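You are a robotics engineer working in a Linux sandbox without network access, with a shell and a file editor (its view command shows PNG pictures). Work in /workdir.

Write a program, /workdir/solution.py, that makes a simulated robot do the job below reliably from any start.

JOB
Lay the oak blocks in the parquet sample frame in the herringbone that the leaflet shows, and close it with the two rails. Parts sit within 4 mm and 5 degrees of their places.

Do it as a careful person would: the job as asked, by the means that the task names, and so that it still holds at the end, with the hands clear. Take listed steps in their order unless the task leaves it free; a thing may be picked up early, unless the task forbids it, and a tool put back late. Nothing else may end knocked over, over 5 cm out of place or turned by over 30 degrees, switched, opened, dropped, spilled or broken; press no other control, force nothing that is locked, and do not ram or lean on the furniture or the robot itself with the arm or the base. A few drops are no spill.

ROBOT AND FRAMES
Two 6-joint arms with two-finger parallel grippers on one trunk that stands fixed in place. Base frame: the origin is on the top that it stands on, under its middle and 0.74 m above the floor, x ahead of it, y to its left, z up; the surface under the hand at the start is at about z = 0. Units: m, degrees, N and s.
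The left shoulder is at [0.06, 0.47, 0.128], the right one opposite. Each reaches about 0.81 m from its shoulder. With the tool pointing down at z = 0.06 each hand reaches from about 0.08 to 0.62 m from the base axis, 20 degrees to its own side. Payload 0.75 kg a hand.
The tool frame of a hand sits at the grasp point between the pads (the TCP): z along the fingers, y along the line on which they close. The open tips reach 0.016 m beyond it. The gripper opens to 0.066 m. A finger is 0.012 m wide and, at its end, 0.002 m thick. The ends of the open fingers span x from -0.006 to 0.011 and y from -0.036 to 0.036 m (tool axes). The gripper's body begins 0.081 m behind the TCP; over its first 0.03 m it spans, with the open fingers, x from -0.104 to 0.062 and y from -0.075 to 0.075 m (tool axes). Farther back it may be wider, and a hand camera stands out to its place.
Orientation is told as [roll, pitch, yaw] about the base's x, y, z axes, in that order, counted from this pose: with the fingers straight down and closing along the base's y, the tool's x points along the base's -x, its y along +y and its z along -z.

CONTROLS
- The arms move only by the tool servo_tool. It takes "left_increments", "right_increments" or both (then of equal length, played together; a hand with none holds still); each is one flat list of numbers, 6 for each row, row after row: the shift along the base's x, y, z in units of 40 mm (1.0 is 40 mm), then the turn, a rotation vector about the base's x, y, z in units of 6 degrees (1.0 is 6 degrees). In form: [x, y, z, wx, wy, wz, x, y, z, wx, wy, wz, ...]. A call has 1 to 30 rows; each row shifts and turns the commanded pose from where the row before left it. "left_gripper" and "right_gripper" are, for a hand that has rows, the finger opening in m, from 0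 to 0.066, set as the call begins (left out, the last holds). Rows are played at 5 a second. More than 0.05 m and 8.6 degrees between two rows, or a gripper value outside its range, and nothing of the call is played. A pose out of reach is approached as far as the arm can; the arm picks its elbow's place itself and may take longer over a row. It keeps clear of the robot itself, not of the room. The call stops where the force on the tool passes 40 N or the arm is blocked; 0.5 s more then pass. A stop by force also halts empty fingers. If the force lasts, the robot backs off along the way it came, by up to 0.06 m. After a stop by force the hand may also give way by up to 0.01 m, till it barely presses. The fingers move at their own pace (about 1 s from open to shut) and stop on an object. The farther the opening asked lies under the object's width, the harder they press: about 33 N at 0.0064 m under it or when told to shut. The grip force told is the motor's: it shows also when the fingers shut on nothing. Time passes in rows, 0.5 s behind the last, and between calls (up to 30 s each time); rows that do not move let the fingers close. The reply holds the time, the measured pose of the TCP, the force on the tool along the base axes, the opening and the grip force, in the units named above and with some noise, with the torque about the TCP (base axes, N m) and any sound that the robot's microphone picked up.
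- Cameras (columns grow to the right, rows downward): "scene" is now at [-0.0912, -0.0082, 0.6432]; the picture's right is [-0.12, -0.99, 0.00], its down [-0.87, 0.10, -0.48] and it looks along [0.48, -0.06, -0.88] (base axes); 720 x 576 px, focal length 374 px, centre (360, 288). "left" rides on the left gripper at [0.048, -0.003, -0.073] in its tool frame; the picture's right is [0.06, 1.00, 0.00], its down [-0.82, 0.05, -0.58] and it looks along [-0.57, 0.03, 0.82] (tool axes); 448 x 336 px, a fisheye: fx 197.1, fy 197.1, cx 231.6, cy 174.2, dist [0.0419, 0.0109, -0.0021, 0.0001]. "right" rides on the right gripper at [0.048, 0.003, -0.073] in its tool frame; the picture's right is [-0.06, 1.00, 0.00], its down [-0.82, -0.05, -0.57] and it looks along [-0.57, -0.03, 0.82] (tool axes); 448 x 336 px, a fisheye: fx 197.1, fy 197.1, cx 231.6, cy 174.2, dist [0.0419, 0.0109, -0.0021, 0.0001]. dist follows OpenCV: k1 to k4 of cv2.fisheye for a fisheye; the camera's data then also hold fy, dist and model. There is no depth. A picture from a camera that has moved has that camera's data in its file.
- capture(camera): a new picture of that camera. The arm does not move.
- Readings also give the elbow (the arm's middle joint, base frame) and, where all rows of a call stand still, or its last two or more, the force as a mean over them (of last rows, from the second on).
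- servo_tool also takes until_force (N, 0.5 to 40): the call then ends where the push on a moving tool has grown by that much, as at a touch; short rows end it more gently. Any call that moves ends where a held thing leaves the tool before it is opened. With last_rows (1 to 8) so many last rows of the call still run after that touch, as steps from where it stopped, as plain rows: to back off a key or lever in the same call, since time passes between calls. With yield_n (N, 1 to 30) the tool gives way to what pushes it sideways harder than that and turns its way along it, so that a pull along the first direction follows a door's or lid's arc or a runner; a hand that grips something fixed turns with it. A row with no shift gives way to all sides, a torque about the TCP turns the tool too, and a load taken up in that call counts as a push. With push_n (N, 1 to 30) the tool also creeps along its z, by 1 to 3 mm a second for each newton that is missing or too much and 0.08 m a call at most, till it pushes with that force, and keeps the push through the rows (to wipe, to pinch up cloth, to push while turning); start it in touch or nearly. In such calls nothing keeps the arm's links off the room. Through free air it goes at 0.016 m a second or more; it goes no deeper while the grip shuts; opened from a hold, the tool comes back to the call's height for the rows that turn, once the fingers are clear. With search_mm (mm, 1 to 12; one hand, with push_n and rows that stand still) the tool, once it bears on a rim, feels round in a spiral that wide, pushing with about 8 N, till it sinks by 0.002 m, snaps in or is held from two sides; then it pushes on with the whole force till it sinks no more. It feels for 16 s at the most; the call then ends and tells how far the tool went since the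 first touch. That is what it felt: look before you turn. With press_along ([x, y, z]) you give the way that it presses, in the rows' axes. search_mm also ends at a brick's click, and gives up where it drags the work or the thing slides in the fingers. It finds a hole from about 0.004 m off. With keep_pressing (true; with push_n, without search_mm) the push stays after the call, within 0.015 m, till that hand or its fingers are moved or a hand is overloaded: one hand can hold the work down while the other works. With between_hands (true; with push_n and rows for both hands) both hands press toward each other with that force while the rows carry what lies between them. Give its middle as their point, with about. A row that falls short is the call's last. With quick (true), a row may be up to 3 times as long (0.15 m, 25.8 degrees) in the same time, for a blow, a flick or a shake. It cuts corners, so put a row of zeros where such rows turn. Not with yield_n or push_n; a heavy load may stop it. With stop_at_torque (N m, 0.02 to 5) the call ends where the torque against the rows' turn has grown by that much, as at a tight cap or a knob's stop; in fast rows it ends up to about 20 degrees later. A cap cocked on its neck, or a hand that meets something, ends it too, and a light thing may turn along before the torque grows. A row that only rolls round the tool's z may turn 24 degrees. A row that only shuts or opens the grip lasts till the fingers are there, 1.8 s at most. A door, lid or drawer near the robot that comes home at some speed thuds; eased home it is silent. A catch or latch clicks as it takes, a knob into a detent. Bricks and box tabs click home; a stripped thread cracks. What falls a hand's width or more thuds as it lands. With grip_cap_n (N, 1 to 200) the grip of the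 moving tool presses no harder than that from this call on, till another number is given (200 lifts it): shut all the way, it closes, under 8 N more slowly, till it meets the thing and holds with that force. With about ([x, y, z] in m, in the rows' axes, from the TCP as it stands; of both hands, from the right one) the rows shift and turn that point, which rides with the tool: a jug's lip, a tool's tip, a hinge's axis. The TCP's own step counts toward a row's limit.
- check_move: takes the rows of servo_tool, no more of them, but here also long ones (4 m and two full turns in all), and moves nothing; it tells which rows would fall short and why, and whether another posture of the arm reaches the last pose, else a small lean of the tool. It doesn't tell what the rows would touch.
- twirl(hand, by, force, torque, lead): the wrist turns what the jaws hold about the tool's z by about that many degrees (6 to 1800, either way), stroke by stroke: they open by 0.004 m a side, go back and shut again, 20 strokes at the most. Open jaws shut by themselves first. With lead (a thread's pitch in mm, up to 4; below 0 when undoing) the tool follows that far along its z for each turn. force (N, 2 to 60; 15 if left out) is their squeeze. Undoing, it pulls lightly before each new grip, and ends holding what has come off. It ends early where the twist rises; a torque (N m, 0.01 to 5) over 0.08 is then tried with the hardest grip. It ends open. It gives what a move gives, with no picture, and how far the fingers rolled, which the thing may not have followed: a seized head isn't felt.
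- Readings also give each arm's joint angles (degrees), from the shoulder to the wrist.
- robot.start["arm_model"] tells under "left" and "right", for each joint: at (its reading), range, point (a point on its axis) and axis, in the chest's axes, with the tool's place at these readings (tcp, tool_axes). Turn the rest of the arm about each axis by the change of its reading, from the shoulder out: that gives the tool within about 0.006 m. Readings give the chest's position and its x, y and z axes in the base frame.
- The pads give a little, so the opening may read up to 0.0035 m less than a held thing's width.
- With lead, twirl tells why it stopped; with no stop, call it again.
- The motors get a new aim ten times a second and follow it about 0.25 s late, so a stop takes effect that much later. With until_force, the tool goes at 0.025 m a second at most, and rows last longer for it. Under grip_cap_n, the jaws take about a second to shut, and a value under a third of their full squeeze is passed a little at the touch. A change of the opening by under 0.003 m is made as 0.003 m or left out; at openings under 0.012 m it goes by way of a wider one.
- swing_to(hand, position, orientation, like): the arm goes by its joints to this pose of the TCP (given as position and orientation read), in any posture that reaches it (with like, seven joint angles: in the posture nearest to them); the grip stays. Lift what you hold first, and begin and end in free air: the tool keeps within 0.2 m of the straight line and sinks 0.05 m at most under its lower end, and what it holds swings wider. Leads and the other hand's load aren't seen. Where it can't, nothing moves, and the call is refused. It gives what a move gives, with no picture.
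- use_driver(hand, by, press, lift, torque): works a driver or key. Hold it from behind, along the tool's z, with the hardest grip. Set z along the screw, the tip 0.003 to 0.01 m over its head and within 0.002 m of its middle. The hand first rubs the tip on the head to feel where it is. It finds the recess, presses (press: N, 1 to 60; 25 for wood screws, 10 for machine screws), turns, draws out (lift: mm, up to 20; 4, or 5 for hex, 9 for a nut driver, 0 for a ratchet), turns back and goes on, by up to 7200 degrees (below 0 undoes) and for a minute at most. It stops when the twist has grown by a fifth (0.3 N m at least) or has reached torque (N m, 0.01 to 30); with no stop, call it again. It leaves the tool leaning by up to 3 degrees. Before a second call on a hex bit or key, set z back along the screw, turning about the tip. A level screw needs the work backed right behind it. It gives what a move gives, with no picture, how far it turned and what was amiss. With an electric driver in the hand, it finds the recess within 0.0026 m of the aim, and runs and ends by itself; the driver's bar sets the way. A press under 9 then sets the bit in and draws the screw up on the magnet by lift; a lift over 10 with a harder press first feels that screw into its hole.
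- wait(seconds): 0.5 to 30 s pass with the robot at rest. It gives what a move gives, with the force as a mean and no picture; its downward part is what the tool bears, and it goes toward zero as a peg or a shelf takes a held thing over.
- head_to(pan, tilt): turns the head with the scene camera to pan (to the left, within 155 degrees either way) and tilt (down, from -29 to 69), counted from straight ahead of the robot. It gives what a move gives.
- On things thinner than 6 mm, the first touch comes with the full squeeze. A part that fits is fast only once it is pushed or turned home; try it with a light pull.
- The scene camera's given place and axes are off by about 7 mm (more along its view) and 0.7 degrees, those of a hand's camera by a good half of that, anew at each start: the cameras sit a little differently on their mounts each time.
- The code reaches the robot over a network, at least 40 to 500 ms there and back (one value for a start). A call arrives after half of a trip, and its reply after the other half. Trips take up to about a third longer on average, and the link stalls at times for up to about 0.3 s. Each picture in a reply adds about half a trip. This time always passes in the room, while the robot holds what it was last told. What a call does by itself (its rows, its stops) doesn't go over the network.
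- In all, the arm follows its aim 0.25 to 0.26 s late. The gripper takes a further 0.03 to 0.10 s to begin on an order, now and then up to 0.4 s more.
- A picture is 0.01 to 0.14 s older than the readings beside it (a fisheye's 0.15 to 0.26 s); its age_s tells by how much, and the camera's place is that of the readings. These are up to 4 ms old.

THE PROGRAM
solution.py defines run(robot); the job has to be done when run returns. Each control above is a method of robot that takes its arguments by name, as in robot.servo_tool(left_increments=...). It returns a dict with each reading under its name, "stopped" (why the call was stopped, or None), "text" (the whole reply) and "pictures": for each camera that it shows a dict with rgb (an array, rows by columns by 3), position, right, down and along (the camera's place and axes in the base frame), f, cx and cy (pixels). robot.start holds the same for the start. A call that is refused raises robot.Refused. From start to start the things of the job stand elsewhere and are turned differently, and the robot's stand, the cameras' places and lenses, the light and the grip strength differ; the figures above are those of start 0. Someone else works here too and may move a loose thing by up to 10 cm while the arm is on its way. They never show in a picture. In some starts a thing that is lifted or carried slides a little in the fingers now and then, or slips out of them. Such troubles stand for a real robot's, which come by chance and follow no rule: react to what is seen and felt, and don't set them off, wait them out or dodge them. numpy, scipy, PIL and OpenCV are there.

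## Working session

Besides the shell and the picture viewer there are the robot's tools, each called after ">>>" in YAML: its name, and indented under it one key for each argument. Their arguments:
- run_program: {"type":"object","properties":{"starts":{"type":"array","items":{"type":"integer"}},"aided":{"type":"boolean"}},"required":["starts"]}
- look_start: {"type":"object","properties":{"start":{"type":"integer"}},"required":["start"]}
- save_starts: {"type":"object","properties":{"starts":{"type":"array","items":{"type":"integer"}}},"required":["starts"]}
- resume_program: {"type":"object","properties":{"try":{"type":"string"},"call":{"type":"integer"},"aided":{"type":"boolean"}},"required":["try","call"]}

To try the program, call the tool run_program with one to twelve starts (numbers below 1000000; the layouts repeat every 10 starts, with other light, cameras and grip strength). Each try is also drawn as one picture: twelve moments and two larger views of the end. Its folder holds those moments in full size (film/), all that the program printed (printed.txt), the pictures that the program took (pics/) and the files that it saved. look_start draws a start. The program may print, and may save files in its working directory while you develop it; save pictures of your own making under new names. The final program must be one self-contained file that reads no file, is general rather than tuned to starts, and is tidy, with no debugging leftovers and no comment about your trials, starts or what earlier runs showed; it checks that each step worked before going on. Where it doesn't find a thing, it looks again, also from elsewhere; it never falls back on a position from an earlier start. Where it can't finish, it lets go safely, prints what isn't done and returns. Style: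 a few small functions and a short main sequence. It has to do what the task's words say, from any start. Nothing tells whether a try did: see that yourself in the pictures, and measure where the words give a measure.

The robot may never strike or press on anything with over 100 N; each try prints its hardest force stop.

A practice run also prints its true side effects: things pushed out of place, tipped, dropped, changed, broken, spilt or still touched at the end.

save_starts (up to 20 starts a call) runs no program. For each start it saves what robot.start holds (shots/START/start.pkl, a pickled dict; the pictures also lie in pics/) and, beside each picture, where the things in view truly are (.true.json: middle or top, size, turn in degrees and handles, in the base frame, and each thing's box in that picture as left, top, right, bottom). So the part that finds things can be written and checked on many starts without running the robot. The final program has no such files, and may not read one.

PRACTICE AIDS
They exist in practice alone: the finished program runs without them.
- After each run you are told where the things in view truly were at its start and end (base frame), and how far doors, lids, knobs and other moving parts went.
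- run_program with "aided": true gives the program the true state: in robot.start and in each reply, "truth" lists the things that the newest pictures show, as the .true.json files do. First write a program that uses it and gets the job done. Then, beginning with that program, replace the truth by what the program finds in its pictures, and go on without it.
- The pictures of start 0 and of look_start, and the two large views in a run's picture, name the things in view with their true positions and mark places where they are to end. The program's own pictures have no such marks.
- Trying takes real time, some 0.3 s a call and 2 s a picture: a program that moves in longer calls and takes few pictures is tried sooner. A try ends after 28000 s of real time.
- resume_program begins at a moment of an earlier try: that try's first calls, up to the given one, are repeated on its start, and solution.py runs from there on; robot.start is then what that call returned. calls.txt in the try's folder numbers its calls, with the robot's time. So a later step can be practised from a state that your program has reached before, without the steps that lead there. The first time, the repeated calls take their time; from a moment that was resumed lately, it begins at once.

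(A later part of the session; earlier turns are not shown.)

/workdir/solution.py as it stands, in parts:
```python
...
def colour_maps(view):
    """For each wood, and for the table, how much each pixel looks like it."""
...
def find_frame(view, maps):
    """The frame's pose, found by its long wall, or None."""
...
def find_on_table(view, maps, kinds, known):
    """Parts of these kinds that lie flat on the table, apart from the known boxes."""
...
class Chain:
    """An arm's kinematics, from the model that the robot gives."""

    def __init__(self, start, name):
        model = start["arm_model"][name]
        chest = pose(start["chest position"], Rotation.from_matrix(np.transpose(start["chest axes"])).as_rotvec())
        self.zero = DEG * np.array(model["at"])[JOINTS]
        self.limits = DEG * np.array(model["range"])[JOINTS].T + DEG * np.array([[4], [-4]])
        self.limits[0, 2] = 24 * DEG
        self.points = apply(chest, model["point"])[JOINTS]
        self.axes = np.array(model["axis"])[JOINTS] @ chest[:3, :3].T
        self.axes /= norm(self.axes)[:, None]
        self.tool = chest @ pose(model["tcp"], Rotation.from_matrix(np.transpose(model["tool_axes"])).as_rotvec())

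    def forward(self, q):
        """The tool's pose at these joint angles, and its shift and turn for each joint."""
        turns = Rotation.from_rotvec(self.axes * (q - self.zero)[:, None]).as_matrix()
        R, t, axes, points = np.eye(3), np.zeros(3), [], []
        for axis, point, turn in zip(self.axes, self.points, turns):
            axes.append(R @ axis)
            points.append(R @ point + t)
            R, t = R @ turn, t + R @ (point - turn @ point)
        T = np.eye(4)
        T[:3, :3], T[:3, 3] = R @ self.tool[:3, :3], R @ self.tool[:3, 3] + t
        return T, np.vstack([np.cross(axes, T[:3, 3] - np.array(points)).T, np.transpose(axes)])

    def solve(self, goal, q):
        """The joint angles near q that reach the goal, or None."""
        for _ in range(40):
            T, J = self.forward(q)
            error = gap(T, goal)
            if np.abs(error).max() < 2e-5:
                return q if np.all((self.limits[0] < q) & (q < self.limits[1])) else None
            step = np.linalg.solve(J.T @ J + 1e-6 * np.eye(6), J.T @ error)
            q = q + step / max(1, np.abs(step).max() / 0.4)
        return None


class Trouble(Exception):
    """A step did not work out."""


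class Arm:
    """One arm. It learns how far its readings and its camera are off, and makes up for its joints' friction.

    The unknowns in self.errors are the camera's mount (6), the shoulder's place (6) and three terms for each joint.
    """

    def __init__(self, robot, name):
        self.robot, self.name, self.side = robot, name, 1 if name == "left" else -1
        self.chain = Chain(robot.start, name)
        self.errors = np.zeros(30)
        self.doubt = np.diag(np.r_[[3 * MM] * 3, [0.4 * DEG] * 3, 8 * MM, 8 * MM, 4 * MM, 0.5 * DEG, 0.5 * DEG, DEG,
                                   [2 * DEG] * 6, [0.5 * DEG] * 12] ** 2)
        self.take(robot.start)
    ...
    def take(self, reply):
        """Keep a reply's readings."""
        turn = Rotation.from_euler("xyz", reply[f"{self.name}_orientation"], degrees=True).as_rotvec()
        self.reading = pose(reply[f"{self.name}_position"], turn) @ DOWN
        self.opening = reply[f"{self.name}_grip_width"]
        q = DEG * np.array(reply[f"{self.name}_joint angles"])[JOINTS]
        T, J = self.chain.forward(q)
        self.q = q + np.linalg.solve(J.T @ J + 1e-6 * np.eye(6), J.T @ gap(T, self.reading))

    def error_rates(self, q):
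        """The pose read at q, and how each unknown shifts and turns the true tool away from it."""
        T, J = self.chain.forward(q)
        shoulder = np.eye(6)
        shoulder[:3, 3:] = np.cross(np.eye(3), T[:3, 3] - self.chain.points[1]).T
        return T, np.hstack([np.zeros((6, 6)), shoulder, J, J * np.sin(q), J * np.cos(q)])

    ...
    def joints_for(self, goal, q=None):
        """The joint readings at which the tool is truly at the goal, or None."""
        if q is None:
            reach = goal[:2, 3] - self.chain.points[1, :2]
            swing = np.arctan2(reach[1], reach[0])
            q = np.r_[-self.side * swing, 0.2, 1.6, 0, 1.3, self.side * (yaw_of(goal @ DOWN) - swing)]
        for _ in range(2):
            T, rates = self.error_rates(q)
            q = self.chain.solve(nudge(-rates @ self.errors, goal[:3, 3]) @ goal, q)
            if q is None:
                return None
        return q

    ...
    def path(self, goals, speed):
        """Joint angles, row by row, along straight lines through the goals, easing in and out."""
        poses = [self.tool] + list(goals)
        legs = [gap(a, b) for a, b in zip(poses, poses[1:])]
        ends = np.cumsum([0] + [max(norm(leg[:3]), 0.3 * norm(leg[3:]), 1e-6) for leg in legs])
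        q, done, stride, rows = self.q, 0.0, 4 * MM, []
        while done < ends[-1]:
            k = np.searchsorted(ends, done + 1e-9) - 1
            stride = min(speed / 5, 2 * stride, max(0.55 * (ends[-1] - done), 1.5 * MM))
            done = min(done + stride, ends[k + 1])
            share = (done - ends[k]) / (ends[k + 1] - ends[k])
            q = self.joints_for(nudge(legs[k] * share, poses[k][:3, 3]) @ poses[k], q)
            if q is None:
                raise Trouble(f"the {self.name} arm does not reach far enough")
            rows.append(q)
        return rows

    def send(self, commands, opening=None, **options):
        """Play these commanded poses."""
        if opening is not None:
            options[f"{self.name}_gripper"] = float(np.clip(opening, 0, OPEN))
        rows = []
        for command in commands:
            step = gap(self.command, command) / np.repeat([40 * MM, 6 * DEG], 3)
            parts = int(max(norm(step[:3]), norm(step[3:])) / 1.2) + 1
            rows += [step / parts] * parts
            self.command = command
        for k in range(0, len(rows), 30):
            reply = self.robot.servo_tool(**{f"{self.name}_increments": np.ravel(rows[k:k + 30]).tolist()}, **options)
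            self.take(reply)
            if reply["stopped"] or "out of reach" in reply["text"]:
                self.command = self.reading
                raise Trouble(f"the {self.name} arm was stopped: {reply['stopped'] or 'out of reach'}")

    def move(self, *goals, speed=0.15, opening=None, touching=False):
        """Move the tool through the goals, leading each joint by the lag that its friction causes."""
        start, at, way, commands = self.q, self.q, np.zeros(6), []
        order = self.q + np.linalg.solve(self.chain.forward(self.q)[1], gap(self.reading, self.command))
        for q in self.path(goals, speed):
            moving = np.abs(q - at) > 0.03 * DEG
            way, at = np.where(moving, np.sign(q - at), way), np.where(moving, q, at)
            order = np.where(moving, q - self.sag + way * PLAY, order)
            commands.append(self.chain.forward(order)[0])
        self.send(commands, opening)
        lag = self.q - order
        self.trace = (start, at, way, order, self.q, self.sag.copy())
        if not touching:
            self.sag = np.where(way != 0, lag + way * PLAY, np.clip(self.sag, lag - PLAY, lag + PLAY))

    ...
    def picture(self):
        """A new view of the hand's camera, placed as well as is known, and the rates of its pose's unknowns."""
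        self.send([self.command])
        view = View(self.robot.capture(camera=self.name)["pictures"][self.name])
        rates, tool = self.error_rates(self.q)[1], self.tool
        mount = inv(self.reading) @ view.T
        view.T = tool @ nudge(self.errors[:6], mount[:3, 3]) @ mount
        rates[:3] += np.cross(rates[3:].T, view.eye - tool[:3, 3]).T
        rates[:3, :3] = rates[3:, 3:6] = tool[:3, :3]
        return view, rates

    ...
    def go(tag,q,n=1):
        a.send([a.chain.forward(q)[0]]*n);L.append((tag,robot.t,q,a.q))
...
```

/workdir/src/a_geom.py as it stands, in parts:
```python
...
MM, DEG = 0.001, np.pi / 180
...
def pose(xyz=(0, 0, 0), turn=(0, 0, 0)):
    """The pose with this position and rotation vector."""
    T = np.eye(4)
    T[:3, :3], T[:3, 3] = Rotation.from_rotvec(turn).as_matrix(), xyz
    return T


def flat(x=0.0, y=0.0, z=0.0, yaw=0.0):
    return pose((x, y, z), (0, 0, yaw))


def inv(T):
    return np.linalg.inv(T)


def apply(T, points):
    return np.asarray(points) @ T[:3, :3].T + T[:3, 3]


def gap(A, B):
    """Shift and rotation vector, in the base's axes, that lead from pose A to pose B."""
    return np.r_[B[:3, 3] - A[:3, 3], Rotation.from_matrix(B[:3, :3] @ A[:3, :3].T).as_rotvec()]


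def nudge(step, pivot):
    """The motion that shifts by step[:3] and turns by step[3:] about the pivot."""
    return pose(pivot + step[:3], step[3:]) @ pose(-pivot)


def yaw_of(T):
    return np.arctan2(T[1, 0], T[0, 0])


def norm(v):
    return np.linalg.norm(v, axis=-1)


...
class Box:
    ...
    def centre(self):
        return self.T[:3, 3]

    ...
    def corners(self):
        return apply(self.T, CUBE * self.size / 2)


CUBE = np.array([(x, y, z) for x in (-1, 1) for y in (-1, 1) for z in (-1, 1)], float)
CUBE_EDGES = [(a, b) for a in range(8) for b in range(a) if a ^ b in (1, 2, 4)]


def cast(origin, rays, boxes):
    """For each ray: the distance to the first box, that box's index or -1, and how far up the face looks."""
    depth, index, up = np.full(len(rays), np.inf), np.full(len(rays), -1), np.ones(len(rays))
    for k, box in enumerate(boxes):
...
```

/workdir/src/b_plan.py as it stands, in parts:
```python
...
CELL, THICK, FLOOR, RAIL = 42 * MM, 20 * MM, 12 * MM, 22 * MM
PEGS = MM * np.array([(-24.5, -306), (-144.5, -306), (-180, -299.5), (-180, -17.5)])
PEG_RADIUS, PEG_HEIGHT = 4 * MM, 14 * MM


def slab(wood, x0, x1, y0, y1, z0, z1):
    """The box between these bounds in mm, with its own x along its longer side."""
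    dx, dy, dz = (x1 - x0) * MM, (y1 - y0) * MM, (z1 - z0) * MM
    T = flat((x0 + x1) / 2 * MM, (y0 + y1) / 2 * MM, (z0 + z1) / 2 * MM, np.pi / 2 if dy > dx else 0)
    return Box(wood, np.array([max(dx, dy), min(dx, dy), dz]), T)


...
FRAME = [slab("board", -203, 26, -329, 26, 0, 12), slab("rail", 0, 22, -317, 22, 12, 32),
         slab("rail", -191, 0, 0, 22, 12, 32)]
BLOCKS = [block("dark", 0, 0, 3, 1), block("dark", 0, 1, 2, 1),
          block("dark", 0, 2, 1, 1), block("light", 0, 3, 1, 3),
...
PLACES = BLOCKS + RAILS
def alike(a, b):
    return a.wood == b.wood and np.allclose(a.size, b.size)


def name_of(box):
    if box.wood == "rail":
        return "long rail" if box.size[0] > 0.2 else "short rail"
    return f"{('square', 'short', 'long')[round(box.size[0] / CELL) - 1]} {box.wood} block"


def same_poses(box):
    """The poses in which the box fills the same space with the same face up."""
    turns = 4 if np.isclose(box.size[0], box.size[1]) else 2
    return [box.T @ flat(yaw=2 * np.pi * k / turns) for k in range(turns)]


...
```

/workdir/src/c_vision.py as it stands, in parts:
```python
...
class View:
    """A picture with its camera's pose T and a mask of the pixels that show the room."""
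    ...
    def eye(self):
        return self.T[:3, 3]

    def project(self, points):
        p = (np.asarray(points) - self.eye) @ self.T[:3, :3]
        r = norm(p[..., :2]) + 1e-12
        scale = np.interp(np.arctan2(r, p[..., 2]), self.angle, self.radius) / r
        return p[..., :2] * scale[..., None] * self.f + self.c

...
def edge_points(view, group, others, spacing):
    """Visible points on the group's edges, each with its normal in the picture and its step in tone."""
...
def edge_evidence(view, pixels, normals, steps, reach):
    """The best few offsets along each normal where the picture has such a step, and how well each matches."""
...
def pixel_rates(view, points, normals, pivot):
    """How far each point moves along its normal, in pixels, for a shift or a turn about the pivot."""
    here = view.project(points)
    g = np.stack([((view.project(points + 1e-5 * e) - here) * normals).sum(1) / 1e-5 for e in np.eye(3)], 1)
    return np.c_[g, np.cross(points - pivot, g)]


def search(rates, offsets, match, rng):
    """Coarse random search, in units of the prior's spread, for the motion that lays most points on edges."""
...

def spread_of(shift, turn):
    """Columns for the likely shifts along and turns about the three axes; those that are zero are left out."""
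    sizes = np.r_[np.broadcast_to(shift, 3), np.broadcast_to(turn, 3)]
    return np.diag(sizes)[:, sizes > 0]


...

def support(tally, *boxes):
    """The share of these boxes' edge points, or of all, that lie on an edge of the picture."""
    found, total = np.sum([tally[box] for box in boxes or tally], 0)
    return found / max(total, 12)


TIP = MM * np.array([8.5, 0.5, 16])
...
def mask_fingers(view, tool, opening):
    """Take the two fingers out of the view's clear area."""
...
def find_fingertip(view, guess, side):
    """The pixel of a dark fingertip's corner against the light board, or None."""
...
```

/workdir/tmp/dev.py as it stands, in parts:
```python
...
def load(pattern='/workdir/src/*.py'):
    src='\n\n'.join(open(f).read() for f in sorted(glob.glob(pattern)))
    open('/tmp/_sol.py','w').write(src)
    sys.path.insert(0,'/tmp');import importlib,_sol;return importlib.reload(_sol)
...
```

View /workdir/runs/006_start1/film.png

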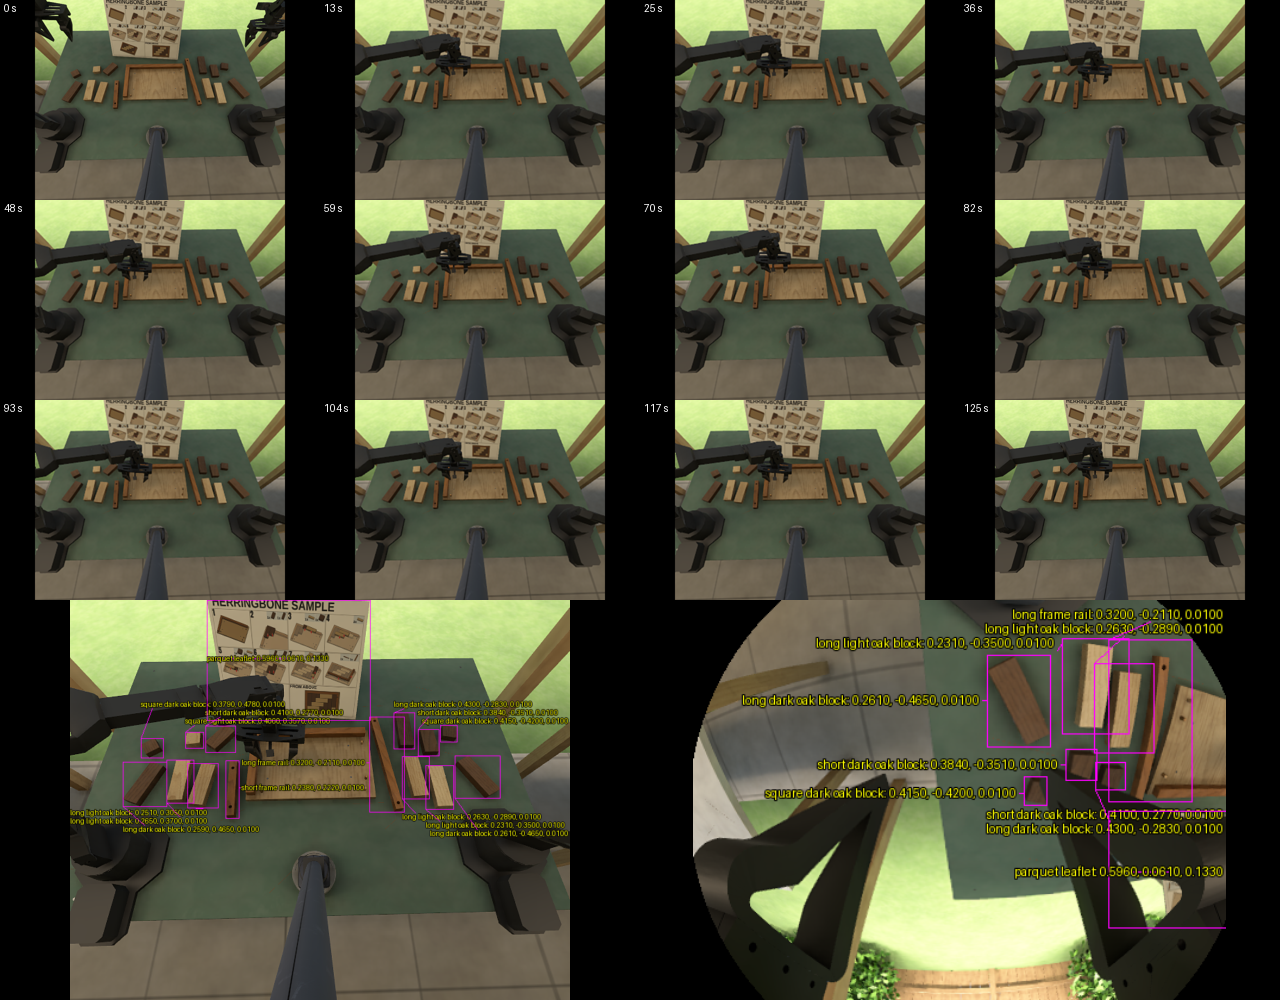

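```bash
cd /workdir
python - <<'E'
import re
p='/workdir/src/c_vision.py';s=open(p).read()
old=s[s.index('def spread_of('):s.index('def support(')]
new='''def spread_of(shift, turn, axes=np.eye(4)):
    """Columns for the likely shifts along and turns about a pose's axes; those that are zero are left out."""
    sizes = np.r_[np.broadcast_to(shift, 3), np.broadcast_to(turn, 3)]
    return np.kron(np.eye(2), axes[:3, :3]) @ np.diag(sizes)[:, sizes > 0]


def sliding(shift, turn):
    return spread_of((shift, shift, 0), (0, 0, turn))


class Freedom:
    """A way in which some boxes, or a view, may be off: the spread's columns are shifts and turns about the first."""

    def __init__(self, things, spread):
        self.things, self.spread, self.homes = things, spread, [thing.T for thing in things]
        self.pivot, self.covariance = things[0].T[:3, 3], spread @ spread.T
        self.set(np.zeros(spread.shape[1]))

    def set(self, z):
        self.z, self.step = z, self.spread @ z
        for thing, home in zip(self.things, self.homes):
            thing.T = nudge(self.step, self.pivot) @ home

    def rates(self, view, points, normals, owners):
        moved = np.array([owner in self.things for owner in owners]) * 1.0 - (view in self.things)
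        return moved[:, None] * pixel_rates(view, points, normals, self.pivot + self.step[:3]) @ self.spread


def fit_edges(view, boxes, others, freedoms, reach=0):
    """Use the freedoms to lay the boxes' edges on the picture's; the others only hide things.

    With a reach (pixels), the first freedom is searched that widely first. Gives for each box how many of
    its visible edge points were found, and how many there are.
    """
    rng, tally = np.random.default_rng(0), {box: (0, 0) for box in boxes}
    ends = np.cumsum([0] + [len(f.z) for f in freedoms])
    z = np.concatenate([f.z for f in freedoms])
    for width in [reach] * (2 if reach > 20 else 1 if reach > 6 else 0) + [6, 4]:
        points, normals, steps, index = edge_points(view, boxes, others, 8 if width > 6 else 4)
        if len(points) < 6:
            break
        offsets, match = edge_evidence(view, view.project(points), normals, steps, width)
        rates = np.hstack([f.rates(view, points, normals, [boxes[k] for k in index]) for f in freedoms])
        offsets = offsets + (rates @ z)[:, None]
        if width > 6:
            z[:ends[1]] = search(rates[:, :ends[1]], offsets - (rates[:, ends[1]:] @ z[ends[1]:])[:, None], match, rng)
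        for sigma in (2.5, 2.0, 1.5, 1.0, 0.7, 0.7) if width > 4 else (1.0, 0.7, 0.6, 0.6, 0.6):
            near = match * np.exp(-((offsets - (rates @ z)[:, None]) / sigma) ** 2 / 2)
            total = near.sum(1) + 1e-9
            weighted = rates.T * total / (total + 0.15) / (2 * sigma ** 2)
            covariance = np.linalg.inv(weighted @ rates + np.eye(len(z)))
            z = covariance @ weighted @ ((near * offsets).sum(1) / total)
        for f, a, b in zip(freedoms, ends, ends[1:]):
            f.set(z[a:b].copy())
            f.covariance = f.spread @ covariance[a:b, a:b] @ f.spread.T
        found = ((match > 0.12) & (np.abs(offsets - (rates @ z)[:, None]) < 1.2)).any(1)
        tally = {box: (found[index == k].sum(), (index == k).sum()) for k, box in enumerate(boxes)}
    return tally


'''
s=s.replace(old,new);open(p,'w').write(s)

p='/workdir/src/a_geom.py';s=open(p).read()
s=s.replace('''        return apply(self.T, CUBE * self.size / 2)
''','''        return apply(self.T, CUBE * self.size / 2)

    def distance(self, points):
        """How far the points lie outside; a peg is round."""
        p = np.abs(apply(inv(self.T), points))
        if self.wood == "peg":
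            p[..., 0], p[..., 1] = norm(p[..., :2]), 0
        out = p - self.size / 2
        return norm(np.maximum(out, 0)) + np.minimum(out.max(-1), 0)
''')
s=s.replace('''def norm(v):''','''def wrapped(angle):
    return (angle + np.pi) % (2 * np.pi) - np.pi


def norm(v):''')
open(p,'w').write(s)

p='/workdir/src/b_plan.py';s=open(p).read()
s=s.replace('''PEGS = MM * np.array([(-24.5, -306), (-144.5, -306), (-180, -299.5), (-180, -17.5)])
PEG_RADIUS, PEG_HEIGHT = 4 * MM, 14 * MM
''','')
s=s.replace('''BLOCKS = [''','''PEGS = [slab("peg", x - 4, x + 4, y - 4, y + 4, 12, 26)
        for x, y in ((-24.5, -306), (-144.5, -306), (-180, -299.5), (-180, -17.5))]
BLOCKS = [''')
open(p,'w').write(s)
E
cat > src/e_arm.py <<'E'
# ---------------------------------------------------------------- the arms

DOWN = pose(turn=(0, np.pi, 0))
GRIP = DOWN @ pose((-3 * MM, 0, -16 * MM))
JOINTS = [0, 1, 3, 4, 5, 6]
PLAY = DEG * np.array([0.14, 0.62, 0.28, 0.2, 0.13, 0.1])
OPEN = 66 * MM


def upright(x, y, z, yaw=0.0):
    """The tool's pose with the fingers straight down and the middle of their tips at this point."""
    return flat(x, y, z, yaw) @ GRIP


def tips_of(tool):
    return (tool @ inv(GRIP))[:3, 3]


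def raised(T, height):
    return flat(z=height) @ T


class Chain:
    """An arm's kinematics, from the model that the robot gives."""

    def __init__(self, start, name):
        model = start["arm_model"][name]
        chest = pose(start["chest position"], Rotation.from_matrix(np.transpose(start["chest axes"])).as_rotvec())
        self.zero = DEG * np.array(model["at"])[JOINTS]
        self.limits = DEG * np.array(model["range"])[JOINTS].T + DEG * np.array([[4], [-4]])
        self.limits[0, 2] = 20 * DEG
        self.points = apply(chest, model["point"])[JOINTS]
        self.axes = np.array(model["axis"])[JOINTS] @ chest[:3, :3].T
        self.axes /= norm(self.axes)[:, None]
        self.tool = chest @ pose(model["tcp"], Rotation.from_matrix(np.transpose(model["tool_axes"])).as_rotvec())

    def forward(self, q):
        """The tool's pose at these joint angles, and its shift and turn for each joint."""
        turns = Rotation.from_rotvec(self.axes * (q - self.zero)[:, None]).as_matrix()
        R, t, axes, points = np.eye(3), np.zeros(3), [], []
        for axis, point, turn in zip(self.axes, self.points, turns):
            axes.append(R @ axis)
            points.append(R @ point + t)
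            R, t = R @ turn, t + R @ (point - turn @ point)
        T = np.eye(4)
        T[:3, :3], T[:3, 3] = R @ self.tool[:3, :3], R @ self.tool[:3, 3] + t
        return T, np.vstack([np.cross(axes, T[:3, 3] - np.array(points)).T, np.transpose(axes)])

    def solve(self, goal, q):
        """The joint angles near q that reach the goal, or None."""
        for _ in range(30):
            T, J = self.forward(q)
            error = gap(T, goal)
            if np.abs(error).max() < 2e-5:
                return q if np.all((self.limits[0] < q) & (q < self.limits[1])) else None
            step = np.linalg.solve(J.T @ J + 1e-6 * np.eye(6), J.T @ error)
            q = q + step / max(1, np.abs(step).max() / 0.4)
        return None


class Trouble(Exception):
    """A step did not work out."""


class Arm:
    """One arm. It learns how far its readings and its camera are off, and makes up for its joints' friction.

    The unknowns in self.errors are the camera's mount (6), the shoulder's place (6) and three terms for each joint.
    """

    def __init__(self, robot, name):
        self.robot, self.name, self.side = robot, name, 1 if name == "left" else -1
        self.chain = Chain(robot.start, name)
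        self.shoulder = self.chain.points[1]
        self.errors = np.zeros(30)
        self.doubt = np.diag(np.r_[[3 * MM] * 3, [0.4 * DEG] * 3, 8 * MM, 8 * MM, 4 * MM, 0.5 * DEG, 0.5 * DEG, DEG,
                                   [2 * DEG] * 6, [0.5 * DEG] * 12] ** 2)
        self.take(robot.start)
        self.command, self.sag = self.reading, np.zeros(6)
        self.load, self.in_hand = None, None

    def take(self, reply):
        """Keep a reply's readings."""
        turn = Rotation.from_euler("xyz", reply[f"{self.name}_orientation"], degrees=True).as_rotvec()
        self.reading = pose(reply[f"{self.name}_position"], turn) @ DOWN
        self.opening = reply[f"{self.name}_grip_width"]
        q = DEG * np.array(reply[f"{self.name}_joint angles"])[JOINTS]
        T, J = self.chain.forward(q)
        self.q = q + np.linalg.solve(J.T @ J + 1e-6 * np.eye(6), J.T @ gap(T, self.reading))

    def error_rates(self, q):
        """The pose read at q, and how each unknown shifts and turns the true tool away from it."""
        T, J = self.chain.forward(q)
        shoulder = np.eye(6)
        shoulder[:3, 3:] = np.cross(np.eye(3), T[:3, 3] - self.shoulder).T
        return T, np.hstack([np.zeros((6, 6)), shoulder, J, J * np.sin(q), J * np.cos(q)])

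    @property
    def tool(self):
        """Where the tool truly is."""
        T, rates = self.error_rates(self.q)
        return nudge(rates @ self.errors, T[:3, 3]) @ T

    def swing(self, goal):
        return np.arctan2(*(goal[:3, 3] - self.shoulder)[1::-1])

    def roll(self, goal):
        """How far the wrist is turned at this pose, seen from above."""
        return wrapped(yaw_of(goal @ DOWN) - self.swing(goal))

    def joints_for(self, goal, q=None):
        """The joint readings at which the tool is truly at the goal, or None."""
        if q is None:
            q = np.r_[-self.side * self.swing(goal), 0.2, 1.6, 0, 1.3, self.side * self.roll(goal)]
        for _ in range(2):
            T, rates = self.error_rates(q)
            q = self.chain.solve(nudge(-rates @ self.errors, goal[:3, 3]) @ goal, q)
            if q is None:
                return None
        return q

    def reaches(self, *goals):
        """Whether the tool gets to these poses with something to spare."""
        return all(norm(goal[:2, 3] - self.shoulder[:2]) < 0.575 and abs(self.roll(goal)) < 162 * DEG
                   and self.joints_for(goal) is not None for goal in goals)

    def path(self, goals, speed):
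        """Joint angles, row by row, along straight lines through the goals, easing in and out."""
        poses = [self.tool] + list(goals)
        legs = [gap(a, b) for a, b in zip(poses, poses[1:])]
        ends = np.cumsum([0] + [max(norm(leg[:3]), 0.25 * norm(leg[3:]), 1e-6) for leg in legs])
        q, done, stride, rows = self.q, 0.0, 4 * MM, []
        while done < ends[-1]:
            k = np.searchsorted(ends, done + 1e-9) - 1
            stride = min(speed / 5, 2 * stride, max(0.55 * (ends[-1] - done), 2 * MM))
            done = min(done + stride, ends[k + 1])
            share = (done - ends[k]) / (ends[k + 1] - ends[k])
            q = self.joints_for(nudge(legs[k] * share, poses[k][:3, 3]) @ poses[k], q)
            if q is None:
                raise Trouble(f"the {self.name} arm does not reach far enough")
            rows.append(q)
        return rows

    def send(self, commands, opening=None):
        """Play these commanded poses."""
        options = {} if opening is None else {f"{self.name}_gripper": float(np.clip(opening, 0, OPEN))}
        rows = []
        for command in commands:
            step = gap(self.command, command) / np.repeat([40 * MM, 6 * DEG], 3)
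            parts = int(max(norm(step[:3]), norm(step[3:])) / 1.2) + 1
            rows += [step / parts] * parts
            self.command = command
        for k in range(0, len(rows), 30):
            reply = self.robot.servo_tool(**{f"{self.name}_increments": np.ravel(rows[k:k + 30]).tolist()}, **options)
            self.take(reply)
            if reply["stopped"] or "out of reach" in reply["text"]:
                self.command = self.reading
                raise Trouble(f"the {self.name} arm was stopped: {reply['stopped'] or 'out of reach'}")

    def move(self, *goals, speed=0.15, opening=None, touching=False):
        """Move the tool through the goals, leading each joint by the lag that its friction causes."""
        at, way, commands, far = self.q, np.zeros(6), [], self.miss(goals[-1])
        order = self.q + np.linalg.solve(self.chain.forward(self.q)[1], gap(self.reading, self.command))
        for q in self.path(goals, speed):
            moving = np.abs(q - at) > 0.04 * DEG
            way, at = np.where(moving, np.sign(q - at), way), np.where(moving, q, at)
            order = np.where(moving, q - self.sag + way * PLAY, order)
            commands.append(self.chain.forward(order)[0])
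        self.send(commands, opening)
        if not touching:
            lag = self.q - order
            seen = np.where(way != 0, lag + way * PLAY, np.clip(self.sag, lag - PLAY, lag + PLAY))
            self.sag = self.sag + (seen - self.sag) * min(0.55 + far / 0.1, 1)

    def miss(self, goal, lever=0.06):
        error = gap(self.tool, goal)
        return norm(error[:3]) + lever * norm(error[3:])

    def settle(self, goal, within=2 * MM, lever=0.06, tries=5, opening=None):
        """Move to the goal and correct the tool's pose till it is there; tells whether it is."""
        for _ in range(tries):
            self.move(goal, speed=0.06, opening=opening)
            if self.miss(goal, lever) < within:
                return True
        return False

    def grip(self, opening):
        self.send([self.command] * 3, opening)

    def picture(self):
        """A new view of the hand's camera, placed as well as is known, and the rates of its pose's unknowns."""
        self.send([self.command])
        view = View(self.robot.capture(camera=self.name)["pictures"][self.name])
        rates, tool = self.error_rates(self.q)[1], self.tool
        mount = inv(self.reading) @ view.T
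        view.T = tool @ nudge(self.errors[:6], mount[:3, 3]) @ mount
        rates[:3] += np.cross(rates[3:].T, view.eye - tool[:3, 3]).T
        rates[:3, :3] = rates[3:, 3:6] = tool[:3, :3]
        return view, rates

    def learn(self, rates, prior, step, left):
        """Kalman update of the unknowns, from the step that a quantity took and the doubt about it before and after."""
        gain = self.doubt @ rates.T @ np.linalg.inv(prior)
        self.errors = self.errors + gain @ step
        self.doubt = self.doubt - gain @ (prior - left) @ gain.T

    def measure_mount(self):
        """Learn where the camera sits from where the open fingertips show; tells whether both were found."""
        view, rates = self.picture()
        rates[:, 6:] = 0
        tips = apply(self.tool, (TIP + (0, self.opening / 2, 0)) * [(1, 1, 1), (1, -1, 1)])
        corners = [find_fingertip(view, pixel, side) for pixel, side in zip(view.project(tips), (1, -1))]
        if any(corner is None for corner in corners):
            return False
        rates = -pixel_rates(view, tips.repeat(2, 0), np.tile(np.eye(2), (2, 1)), view.eye) @ rates
        prior = rates @ self.doubt @ rates.T + 0.7 ** 2 * np.eye(4)
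        self.learn(rates, prior, np.ravel(corners - view.project(tips)), 0)
        return True
E
cat > src/f_bench.py <<'E'
# ---------------------------------------------------------------- what is where

TRAVEL = 0.062
HEAD_POSES = [(0, 58), (-14, 62), (14, 62), (0, 50)]
CAMERA_SLACK = np.diag(np.repeat([0.4 * MM, 0.1 * DEG], 3) ** 2)
ARM_DRIFT = np.diag(np.r_[np.zeros(6), [0.3 * MM] * 3, np.zeros(3), [0.05 * DEG] * 6, np.zeros(12)] ** 2)


class Bench:
    """The two arms, and where the frame and the parts are as far as the cameras have told."""

    def __init__(self, robot):
        self.robot, self.arms = robot, [Arm(robot, "left"), Arm(robot, "right")]
        self.frame, self.fixed, self.pegs, self.parts, self.laid = None, [], [], [], {}

    def in_frame(self, box):
        return box.at(self.frame @ box.T)

    def loose(self):
        return [part for part in self.parts if part not in self.laid.values()]

    def room(self, points, but=None):
        """The distance from each point to the nearest thing."""
        middle = np.reshape(points, (-1, 3)).mean(0)
        near = [box for box in self.fixed + self.pegs + self.parts if box is not but and box.distance(middle) < 0.2]
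        return np.min([box.distance(points) for box in near] + [np.full(np.shape(points)[:-1], 0.1)], 0)

    def travel(self, arm, goal, opening=None):
        """Take the hand to the goal over everything on the table, short of the leaflet, with the other hand away."""
        for other in self.arms:
            if other is not arm and other.side * other.tool[1, 3] < 0.42:
                self.park(other)
        here, there = tips_of(arm.tool), tips_of(goal)
        yaws = [arm.roll(T) + arm.swing(T) for T in (arm.tool, goal)]
        height = TRAVEL + (THICK if arm.load else 0)
        short = 0.47 - max(0.11, arm.load.size[0] / 2 + 0.04 if arm.load else 0)
        if norm(here[:2] - there[:2]) < 0.03 and abs(yaws[0] - yaws[1]) < 0.3:
            height, short = max(here[2], there[2]), 1
        ends = [np.r_[p[:2], max(p[2], height), yaw] for p, yaw in zip((here, there), yaws)]
        a, b = (np.r_[min(end[0], short), end[1:]] for end in ends)
        lift = raised(arm.tool, ends[0][2] - here[2])
        arm.move(lift, *(upright(*p) for p in (a, (a + b) / 2, b)), raised(goal, ends[1][2] - there[2]), opening=opening)
        arm.settle(goal, 4 * MM, tries=2)

    def park(self, arm):
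        self.travel(arm, upright(0.25, 0.55 * arm.side, 0.26))

    def survey(self):
        """Find the frame and the loose parts with the head camera."""
        for pan, tilt in HEAD_POSES:
            self.robot.head_to(pan=pan, tilt=tilt)
            view = View(self.robot.capture(camera="scene")["pictures"]["scene"])
            maps = colour_maps(view)
            if self.frame is None:
                self.first_sight(view, maps)
            else:
                self.second_sight(view, maps)
            if len(self.parts) == len(PLACES):
                return

    def first_sight(self, view, maps):
        frame = find_frame(view, maps)
        if frame is None:
            return
        self.fixed = [box.at(frame @ box.T) for box in FRAME]
        self.parts = find_on_table(view, maps, PLACES, self.fixed)
        for _ in range(2):
            freedoms = [Freedom([view], spread_of((0, 0, 7 * MM), (0.7 * DEG, 0.7 * DEG, 0)))]
            freedoms += [Freedom(group, sliding(10 * MM, 2 * DEG)) for group in [self.fixed] + [[p] for p in self.parts]]
            fit_edges(view, self.fixed + self.parts, [], freedoms)
        self.frame = self.fixed[0].T @ inv(FRAME[0].T)
        self.pegs = [self.in_frame(peg) for peg in PEGS]

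    def second_sight(self, view, maps):
        known = self.fixed + list(self.laid.values())
        camera = Freedom([view], spread_of(7 * MM, 0.7 * DEG))
        fit_edges(view, known + self.loose(), [], [camera], 14)
        freedoms = [camera] + [Freedom([part], sliding(2 * MM, DEG)) for part in self.loose()]
        tally = fit_edges(view, known + self.loose(), [], freedoms)
        self.parts = [part for part in self.parts if part in known or support(tally, part) > 0.6]
        self.parts += find_on_table(view, maps, self.missing(), self.fixed + self.parts)

    def missing(self):
        kinds = list(PLACES)
        for part in self.parts:
            kinds.remove(next(kind for kind in kinds if alike(kind, part)))
        return kinds

    def look(self, arm, part=None, doubt=4 * MM):
        """Take a picture with the hand's camera; learn where the hand is, what it holds, and where the part is."""
        arm.doubt = arm.doubt + ARM_DRIFT
        view, rates = arm.picture()
        mask_fingers(view, arm.tool, arm.opening)
        if arm.load:
            self.check_load(arm, view)
        prior = rates @ arm.doubt @ rates.T + CAMERA_SLACK
        camera = Freedom([view], np.linalg.cholesky(prior))
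        held = [arm.load] if arm.load else []
        others = [p for p in self.parts if p is not part and p is not arm.load and norm(p.centre - view.eye) < 0.35]
        freedoms = [Freedom([p], sliding(2 * MM, DEG) if p in self.loose() else sliding(0.4 * MM, 0.2 * DEG)) for p in others]
        boxes, focus = self.fixed + others, [part] if part else []
        reach = np.clip(3 * view.f[0] * np.sqrt(np.trace(prior[:3, :3]) / 0.15 ** 2 + np.trace(prior[3:, 3:])), 8, 44)
        tally = fit_edges(view, boxes, focus + held, [camera] + freedoms, reach)
        if part:
            own = Freedom([part], sliding(doubt, doubt / 0.08))
            fit_edges(view, [part], boxes, [own], 30)
            tally = fit_edges(view, boxes + focus, held, [camera, own] + freedoms)
        self.view, self.tally = view, tally
        if support(tally) < 0.5 or part and support(tally, part) < 0.6:
            for freedom in freedoms + ([own] if part else []):
                freedom.set(0 * freedom.z)
            raise Trouble(f"the {arm.name} camera does not show {'the ' + name_of(part) if part else 'what it should'}")
        arm.learn(rates, prior, camera.step, camera.covariance)

    def check_load(self, arm, view):
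        """Measure how the part sits in the fingers."""
        part, tool = arm.load, arm.tool
        part.T = tool @ arm.in_hand
        freedom = Freedom([part], spread_of((4 * MM, 0.5 * MM, 2 * MM), (0.5 * DEG, 3 * DEG, 0.7 * DEG), tool))
        tally = fit_edges(view, [part], [box for box in self.fixed + self.parts if box is not part], [freedom], 24)
        self.load_tally = tally
        if support(tally) > 0.6:
            arm.in_hand = inv(tool) @ part.T

    def calibrate(self, arm):
        """Look at the frame from several sides, to learn how far this arm's readings are off."""
        middle = self.fixed[0].centre + (-0.02, 0.07 * arm.side, 0)
        middle[1] = np.clip(middle[1], arm.shoulder[1] - 0.44, arm.shoulder[1] + 0.44)
        found, seen = False, 0
        for dx, height, yaw, lean in [(0, 0.16, 0, 0), (0, 0.07, 0, 0), (0, 0.1, -80, 0), (-0.02, 0.1, 50, 15),
                                      (-0.03, 0.12, -30, -15), (0, 0.06, -45, 0), (-0.03, 0.2, 20, 0)]:
            goal = upright(middle[0] + dx, middle[1], height, arm.side * yaw * DEG) @ pose(turn=(0, lean * DEG, 0))
            try:
                self.travel(arm, goal, OPEN)
                if not found and seen:
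                    found = arm.measure_mount()
                self.look(arm)
                seen += 1
            except Trouble:
                continue
            if found and seen > 4:
                return
        raise Trouble(f"the {arm.name} hand could not be measured against the frame")
E
cat > src/g_work.py <<'E'
# ---------------------------------------------------------------- handling the parts

def finger_outline(opening, depth):
    """Points on the outer faces of both fingers, at this height over their tips, in the axes of the tips."""
    y = opening / 2 + 2 * MM + 0.3 * depth
    return np.array([(x, side * y, 0) for x in (-8 * MM, 0, 8 * MM) for side in (1, -1)])


def best_grip(bench, arm, part, depth):
    """The tool's pose and opening with the most room around the fingers, or None."""
    best, width = (-np.inf, None), part.size[1]
    for T in same_poses(part):
        for along in np.linspace(-0.2, 0.2, 5) * min(part.size[0] - 0.03, 0.1):
            tips = T @ flat(along, 0, THICK / 2 - depth)
            hold = tips @ GRIP
            if not arm.reaches(hold, raised(hold, TRAVEL + THICK)):
                continue
            ahead = apply(hold, [(x, y, 0) for x in (-0.104, 0.062) for y in (-0.075, 0.075)])[:, 0].max()
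            cost = 0.2 * abs(along) + 0.5 * MM * abs(arm.roll(hold)) + 0.1 * max(ahead - 0.49, 0)
            for opening in width + np.arange(6, 25, 3) * MM:
                outside = bench.room(apply(tips, finger_outline(opening, depth)), part).min()
                margin = min(outside + 2 * MM, (opening - width) / 2)
                if margin > 1.5 * MM and margin - cost > best[0]:
                    best = (margin - cost, (hold, opening))
    return best[1]


def pick(bench, arm, part, depth):
    """Take the part by its sides, with the fingertips this deep under its top."""
    for _ in range(3):
        grip = best_grip(bench, arm, part, depth)
        if grip is None:
            raise Trouble(f"there is no room to grip the {name_of(part)}")
        hold, opening = grip
        above = raised(hold, depth + 30 * MM)
        if arm.miss(above) < 15 * MM and bench.seen is part:
            break
        bench.travel(arm, above, OPEN)
        bench.look(arm, part)
        bench.seen = part
    arm.settle(raised(hold, depth + 7 * MM), 2.5 * MM, opening=opening)
    if not arm.settle(hold, 2.5 * MM, tries=3) and arm.miss(hold) > 4 * MM:
        raise Trouble(f"the fingers did not get down around the {name_of(part)}")
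    arm.grip(0)
    if abs(arm.opening + 1.5 * MM - part.size[1]) > 4 * MM:
        raise Trouble(f"the fingers did not close on the {name_of(part)}")
    offset = (inv(arm.tool) @ part.T)[:3, 3]
    arm.load, arm.in_hand = part, pose((offset[0], 0, offset[2]), (0, np.pi, 0))
    arm.move(raised(hold, 30 * MM), speed=0.08)
    bench.look(arm)


def heading(place):
    """The part's pose at a place such that the hand's camera looks at the walls."""
    return place.T @ flat(yaw=np.pi / 2) if np.isclose(place.size[0], place.size[1]) else place.T


def landing(bench, arm, place):
    """The pose close to its place at which the held block and the fingers go down with the most room."""
    part, tips = arm.load, inv(arm.in_hand) @ inv(GRIP)
    half, depth = part.size / 2, THICK / 2 - tips[2, 3]
    rim = [(x, side * half[1], 0) for x in np.linspace(-half[0], half[0], int(half[0] / 0.002)) for side in (1, -1)]
    rim += [(side * half[0], y, 0) for y in np.linspace(-half[1], half[1], 9) for side in (1, -1)]
    points = np.vstack([rim, apply(tips, finger_outline(part.size[1], depth)) * (1, 1, 0)]) + (0, 0, 3 * MM)
    shifts = -np.r_[2:9, 10:16, 18:33:2] * MM
    shifts = np.array([(x, y, 0) for x in shifts for y in shifts if max(x, y) > -16 * MM]) @ bench.frame[:3, :3].T
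    best = (-np.inf, None)
    for turn in np.arange(-9, 10, 1.5) * DEG:
        T = heading(place) @ flat(yaw=turn)
        margin = bench.room(apply(T, points) + shifts[:, None], part).min(1)
        score = np.minimum(margin, 5 * MM) - 0.04 * norm(shifts) - 0.003 * abs(turn)
        if score.max() > best[0]:
            best = (score.max(), pose(shifts[score.argmax()]) @ T, margin[score.argmax()])
    if best[2] < MM:
        raise Trouble(f"something lies where the {name_of(part)} belongs")
    return best[1], best[2]


def let_go(arm, spare=6 * MM):
    """Open the fingers a little and draw them up."""
    part, tool = arm.load, arm.tool
    part.T, arm.load = tool @ arm.in_hand, None
    arm.grip(part.size[1] + spare)
    arm.move(raised(tool, 28 * MM), speed=0.06)


def set_down(arm, T, margin):
    """Lower the held part straight to this pose and let go."""
    part, goal = arm.load, T @ inv(arm.in_hand)
    arm.settle(raised(goal, THICK + 5 * MM), min(0.55 * margin, 3 * MM), part.size[0] / 2, tries=8)
    arm.move(raised(goal, 3 * MM), speed=0.04)
    for _ in range(2):
        arm.move(raised(goal, -1.5 * MM), speed=0.03, touching=True)
        if arm.tool[2, 3] < goal[2, 3] + 1.5 * MM:
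            break
    if arm.tool[2, 3] > goal[2, 3] + 4 * MM:
        raise Trouble(f"the {name_of(part)} did not go all the way down")
    let_go(arm)
    part.T = flat(*part.centre[:2], T[2, 3], yaw_of(part.T))


def push_line(bench, part, place, axis, yaw):
    """The tool's poses behind the part and a little beyond where the part is home, along an axis of the frame."""
    way, aside = bench.frame[:3, axis], bench.frame[:3, 1 - axis]
    home = np.abs(place.T[:3, :3].T @ way) @ place.size / 2
    middle = part.centre + (0, 0, THICK / 2 - 10 * MM)
    face = middle - way * np.min(part.size / 2 / (np.abs(part.T[:3, :3].T @ way) + 1e-9))
    stout = 8 * MM if abs(flat(yaw=yaw)[:3, 0] @ way) > 0.7 else 5 * MM
    start = face - way * (stout + 6 * MM)
    end = face + way * ((place.centre - face) @ way - home - stout + 4 * MM) + aside * MM
    return upright(*start, yaw), upright(*end, yaw)


def push(bench, part, place, axis, arm):
    """Push the block home along one axis of the frame with the shut fingertips."""
    for arm in [arm] + bench.arms:
        start, end = push_line(bench, part, place, axis, yaw_of(heading(place)))
        if arm.reaches(start, end, raised(start, TRAVEL)):
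            break
    else:
        raise Trouble(f"no hand reaches behind the {name_of(part)}")
    above = raised(start, 20 * MM)
    if arm.miss(above) > 0.15:
        bench.travel(arm, raised(start, 40 * MM), 0)
        bench.look(arm)
    arm.settle(above, 2.5 * MM, opening=0)
    if not arm.settle(start, 3 * MM, tries=3):
        raise Trouble(f"the fingers did not get down behind the {name_of(part)}")
    arm.move(end, speed=0.03, touching=True)
    back = flat(*(start - end)[:3, 3] * 10 * MM / norm((start - end)[:3, 3])) @ end
    arm.move(back, raised(back, 24 * MM), speed=0.08)
    way = bench.frame[:3, axis]
    part.T = flat(*part.centre + way * ((place.centre - part.centre) @ way), yaw_of(heading(place)))
    return arm


def inspect(bench, arm, part, yaw):
    """Measure the part from above."""
    above = upright(*part.centre + (0, 0, 40 * MM), yaw)
    if norm(tips_of(arm.tool)[:2] - part.centre[:2]) > 0.12:
        bench.travel(arm, above, 0)
    else:
        arm.move(raised(arm.tool, tips_of(above)[2] - tips_of(arm.tool)[2]), above, opening=0)
    bench.look(arm, part, 3 * MM)


def carrier(bench, part, place, depth):
    """The arm that takes the part next, and whether it reaches the place too."""
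    goal = heading(place) @ flat(z=THICK / 2 - depth) @ GRIP
    goals = [flat(*bench.frame[:3, :2] @ shift) @ goal for shift in ((0, 0), (-0.012, -0.012), (0, -0.015))]
    arms = [arm for arm in bench.arms if best_grip(bench, arm, part, depth)]
    if not arms:
        raise Trouble(f"no hand can take the {name_of(part)}")
    able = [arm for arm in arms if arm.reaches(*goals, raised(goal, TRAVEL))]
    return min(able or arms, key=lambda arm: norm(arm.shoulder - place.centre)), bool(able)


def relay_spot(bench, part):
    """A free pose on the table in front of the frame that both hands reach."""
    spots = [flat(x, y, THICK / 2, np.pi / 2) for x in (0.14, 0.15, 0.16) for y in np.arange(-0.06, 0.061, 0.02)]
    rim = np.array([(x, y, 0) for x in np.linspace(-0.5, 0.5, 12) for y in (-0.5, 0.5)]) * part.size
    return max(spots, key=lambda T: min(bench.room(apply(T, rim), part).min(), 0.035) - 0.05 * abs(T[1, 3]))


def bring(bench, part, place, depth):
    """Carry the part to above its place, by way of the other hand where its own does not reach."""
    arm, direct = carrier(bench, part, place, depth)
    if not direct:
        pick(bench, arm, part, 14 * MM)
        spot = relay_spot(bench, part)
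        spot = min(same_poses(part.at(spot)), key=lambda T: abs(arm.roll(T @ GRIP)))
        bench.travel(arm, raised(spot, 45 * MM) @ inv(arm.in_hand))
        bench.look(arm)
        set_down(arm, spot, 10 * MM)
        arm, direct = carrier(bench, part, place, depth)
    pick(bench, arm, part, depth)
    bench.travel(arm, raised(heading(place), 32 * MM) @ inv(arm.in_hand))
    bench.look(arm)
    return arm


def lay_block(bench, place, part, depth):
    arm = bring(bench, part, place, depth)
    set_down(arm, *landing(bench, arm, place))
    yaw = yaw_of(heading(place))
    inspect(bench, arm, part, yaw)
    side = int(abs(heading(place)[:3, 1] @ bench.frame[:3, 1]) > 0.7)
    for axis in (side, 1 - side):
        arm = push(bench, part, place, axis, arm)
    inspect(bench, arm, part, yaw)
    return arm
E
cat > tmp/e4.py <<'E'
import sys; sys.path.insert(0,'/workdir/tmp')
import devrun
def run(robot):
    robot=devrun.Tap(robot);devrun.hook(globals(),robot)
    try:
        bench=Bench(robot);bench.seen=None;robot.bench=bench
        for a in bench.arms:
            a.move(upright(*a.tool[:2,3],0.26),upright(0.25,0.55*a.side,0.26))
        bench.survey();print(len(bench.parts),bench.frame[:2,3],yaw_of(bench.frame)/DEG)
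        for a in bench.arms: bench.calibrate(a)
        robot.checkpoint()
        for k,kind in enumerate(BLOCKS[:4]):
            place=bench.in_frame(kind)
            part=min([p for p in bench.loose() if alike(p,place)],key=lambda p:-p.centre[1] if k in(0,1,2,5,6) else p.centre[1])
            lay_block(bench,place,part,14*MM);bench.laid[kind]=part
    finally:
        robot.save()
E
cat > tmp/devrun.py <<'E'
"""dev wrapper: logs all calls, annotates looks"""
import pickle,time,os,numpy as np,cv2
np.set_printoptions(linewidth=200,suppress=True,precision=1)
class Tap:
    def __init__(s,robot): s._r=robot;s.start=robot.start;s.Refused=robot.Refused;s.log=[('start',{},robot.start)];s.n=0;s.truth=robot.start.get('truth');s.t=0;s.pic=0
    def __getattr__(s,k):
        if k.startswith('__'): raise AttributeError(k)
        f=getattr(s._r,k)
        def g(**kw):
            s.n+=1;r=f(**kw);s.log.append((k,kw,r));s.t=r.get('time',s.t)
            if r.get('truth'): s.truth=r['truth']
            if r.get('stopped') or 'sound' in r['text'] or 'heard' in r['text'] or 'reach' in r['text']: print('   #',s.n,[l for l in r['text'].split('\n') if not l.startswith(('left_','right_','chest','head','truth','left j','right j','time'))])
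            return r
        return g
    def __reduce__(s): return (int,())
    def save(s): pickle.dump(s.log,open('log.pkl','wb'))
    def checkpoint(s): print('CHECKPOINT',s.n)
def truth_boxes(G,T):
    o=[]
    for t in T or []:
        if 'leaf' in t['name']: continue
        w='light' if 'light' in t['name'] else 'dark' if 'dark' in t['name'] else 'rail'
        b=G['Box'](w,np.array(t['size']),G['flat'](*t['centre'],t['yaw']*np.pi/180));b.tilt=t.get('tilt',0);o.append(b)
    return o
def draw(G,view,boxes,sc=2,others=()):
    im=cv2.resize(view.rgb[:,:,::-1].clip(0,255).astype(np.uint8),None,fx=sc,fy=sc,interpolation=cv2.INTER_CUBIC)
    m=cv2.resize(view.clear,None,fx=sc,fy=sc,interpolation=cv2.INTER_NEAREST)
    im[(m==0)&(cv2.dilate(m,np.ones((3,3)))>0)]=(255,128,0)
    pts,n,st,_=G['edge_points'](view,boxes,others,4)
    if len(pts):
        px=view.project(pts);off,ma=G['edge_evidence'](view,px,n,st,4);ok=((ma>0.12)&(np.abs(off)<1.2)).any(1)
        for p,o in zip(px,ok):
            cv2.circle(im,tuple(np.rint(((p+.5)*sc-.5)*8).astype(int)),8,(0,255,0) if o else (0,0,255),-1,cv2.LINE_AA,3)
    return im
def hook(G,tap):
    B=G['Bench'];look=B.look;inv=G['inv'];os.makedirs('dbg',exist_ok=True);D=np.pi/180
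    def rel(F,b):
        T=inv(F)@b.T;return np.r_[T[:3,3]*1e3,(G['yaw_of'](T)/D+45)%90-45]
    def vs_truth(bench,part):
        if not tap.truth: return ''
        TF=G['flat'](.4045,.1575 if bench.frame[1,3]>.11 else .0575)
        c=[b for b in truth_boxes(G,tap.truth) if b.wood==part.wood and abs(b.size[0]-part.size[0])<.012]
        if not c: return ' (not in truth)'
        b=min(c,key=lambda b:np.linalg.norm(rel(TF,b)[:3]-rel(bench.frame,part)[:3]))
        s=' est-true '+str(rel(bench.frame,part)-rel(TF,b))
        pl=min([p for p in G['PLACES'] if G['alike'](p,part)],key=lambda p:np.linalg.norm(p.centre*1e3-rel(TF,b)[:3]))
        d=rel(TF,b)-rel(np.eye(4),pl)
        if np.linalg.norm(d[:2])<45: s+=' TRUE-PLACE '+str(d)+(' tilt %s'%b.tilt if b.tilt else '')
        return s
    def look2(bench,arm,part=None,*a,**k):
        t0=time.process_time();T0=arm.tool;ok='FAIL'
        try:
            r=look(bench,arm,part,*a,**k);ok='';return r
        finally:
            if arm.load: arm.load.T=arm.tool@arm.in_hand
            g=G['gap'](T0,arm.tool);tl=bench.tally
            s='%d look%d %s %s sup %.2f/%d corr %s'%(tap.n,tap.pic,arm.name[0],ok,G['support'](tl),sum(v[1] for v in tl.values()),np.r_[g[:3]*1e3,g[3:]/D])
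            if part: s+=' %s %d/%d'%(G['name_of'](part),*tl[part])+vs_truth(bench,part)
            if arm.load:
                h=arm.in_hand@G['DOWN'];s+=' load %d/%d '%bench.load_tally[arm.load]+str(np.r_[h[:3,3]*1e3,G['gap'](np.eye(4),h)[3:]/D])+vs_truth(bench,arm.load)
            print(s,'%.1fs'%(time.process_time()-t0))
            cv2.imwrite('dbg/%03d.jpg'%tap.pic,draw(G,bench.view,bench.fixed+bench.parts));tap.pic+=1
    B.look=look2
    A=G['Arm'];settle=A.settle
    def settle2(arm,goal,*a,**k):
        n=tap.n;r=settle(arm,goal,*a,**k);g=G['gap'](goal,arm.tool)
        if not r or tap.n-n>3: print('   settle',tap.n-n,r,np.r_[g[:3]*1e3,g[3:]/D])
        return r
    A.settle=settle2
    mm=A.measure_mount
    def mm2(arm):
        r=mm(arm);print('   mount',r,arm.errors[:3]*1e3,arm.errors[3:6]/D);return r
    A.measure_mount=mm2
E
cat src/*.py tmp/e4.py > solution.py; python -c "import solution"
```

```text
(no output)
```

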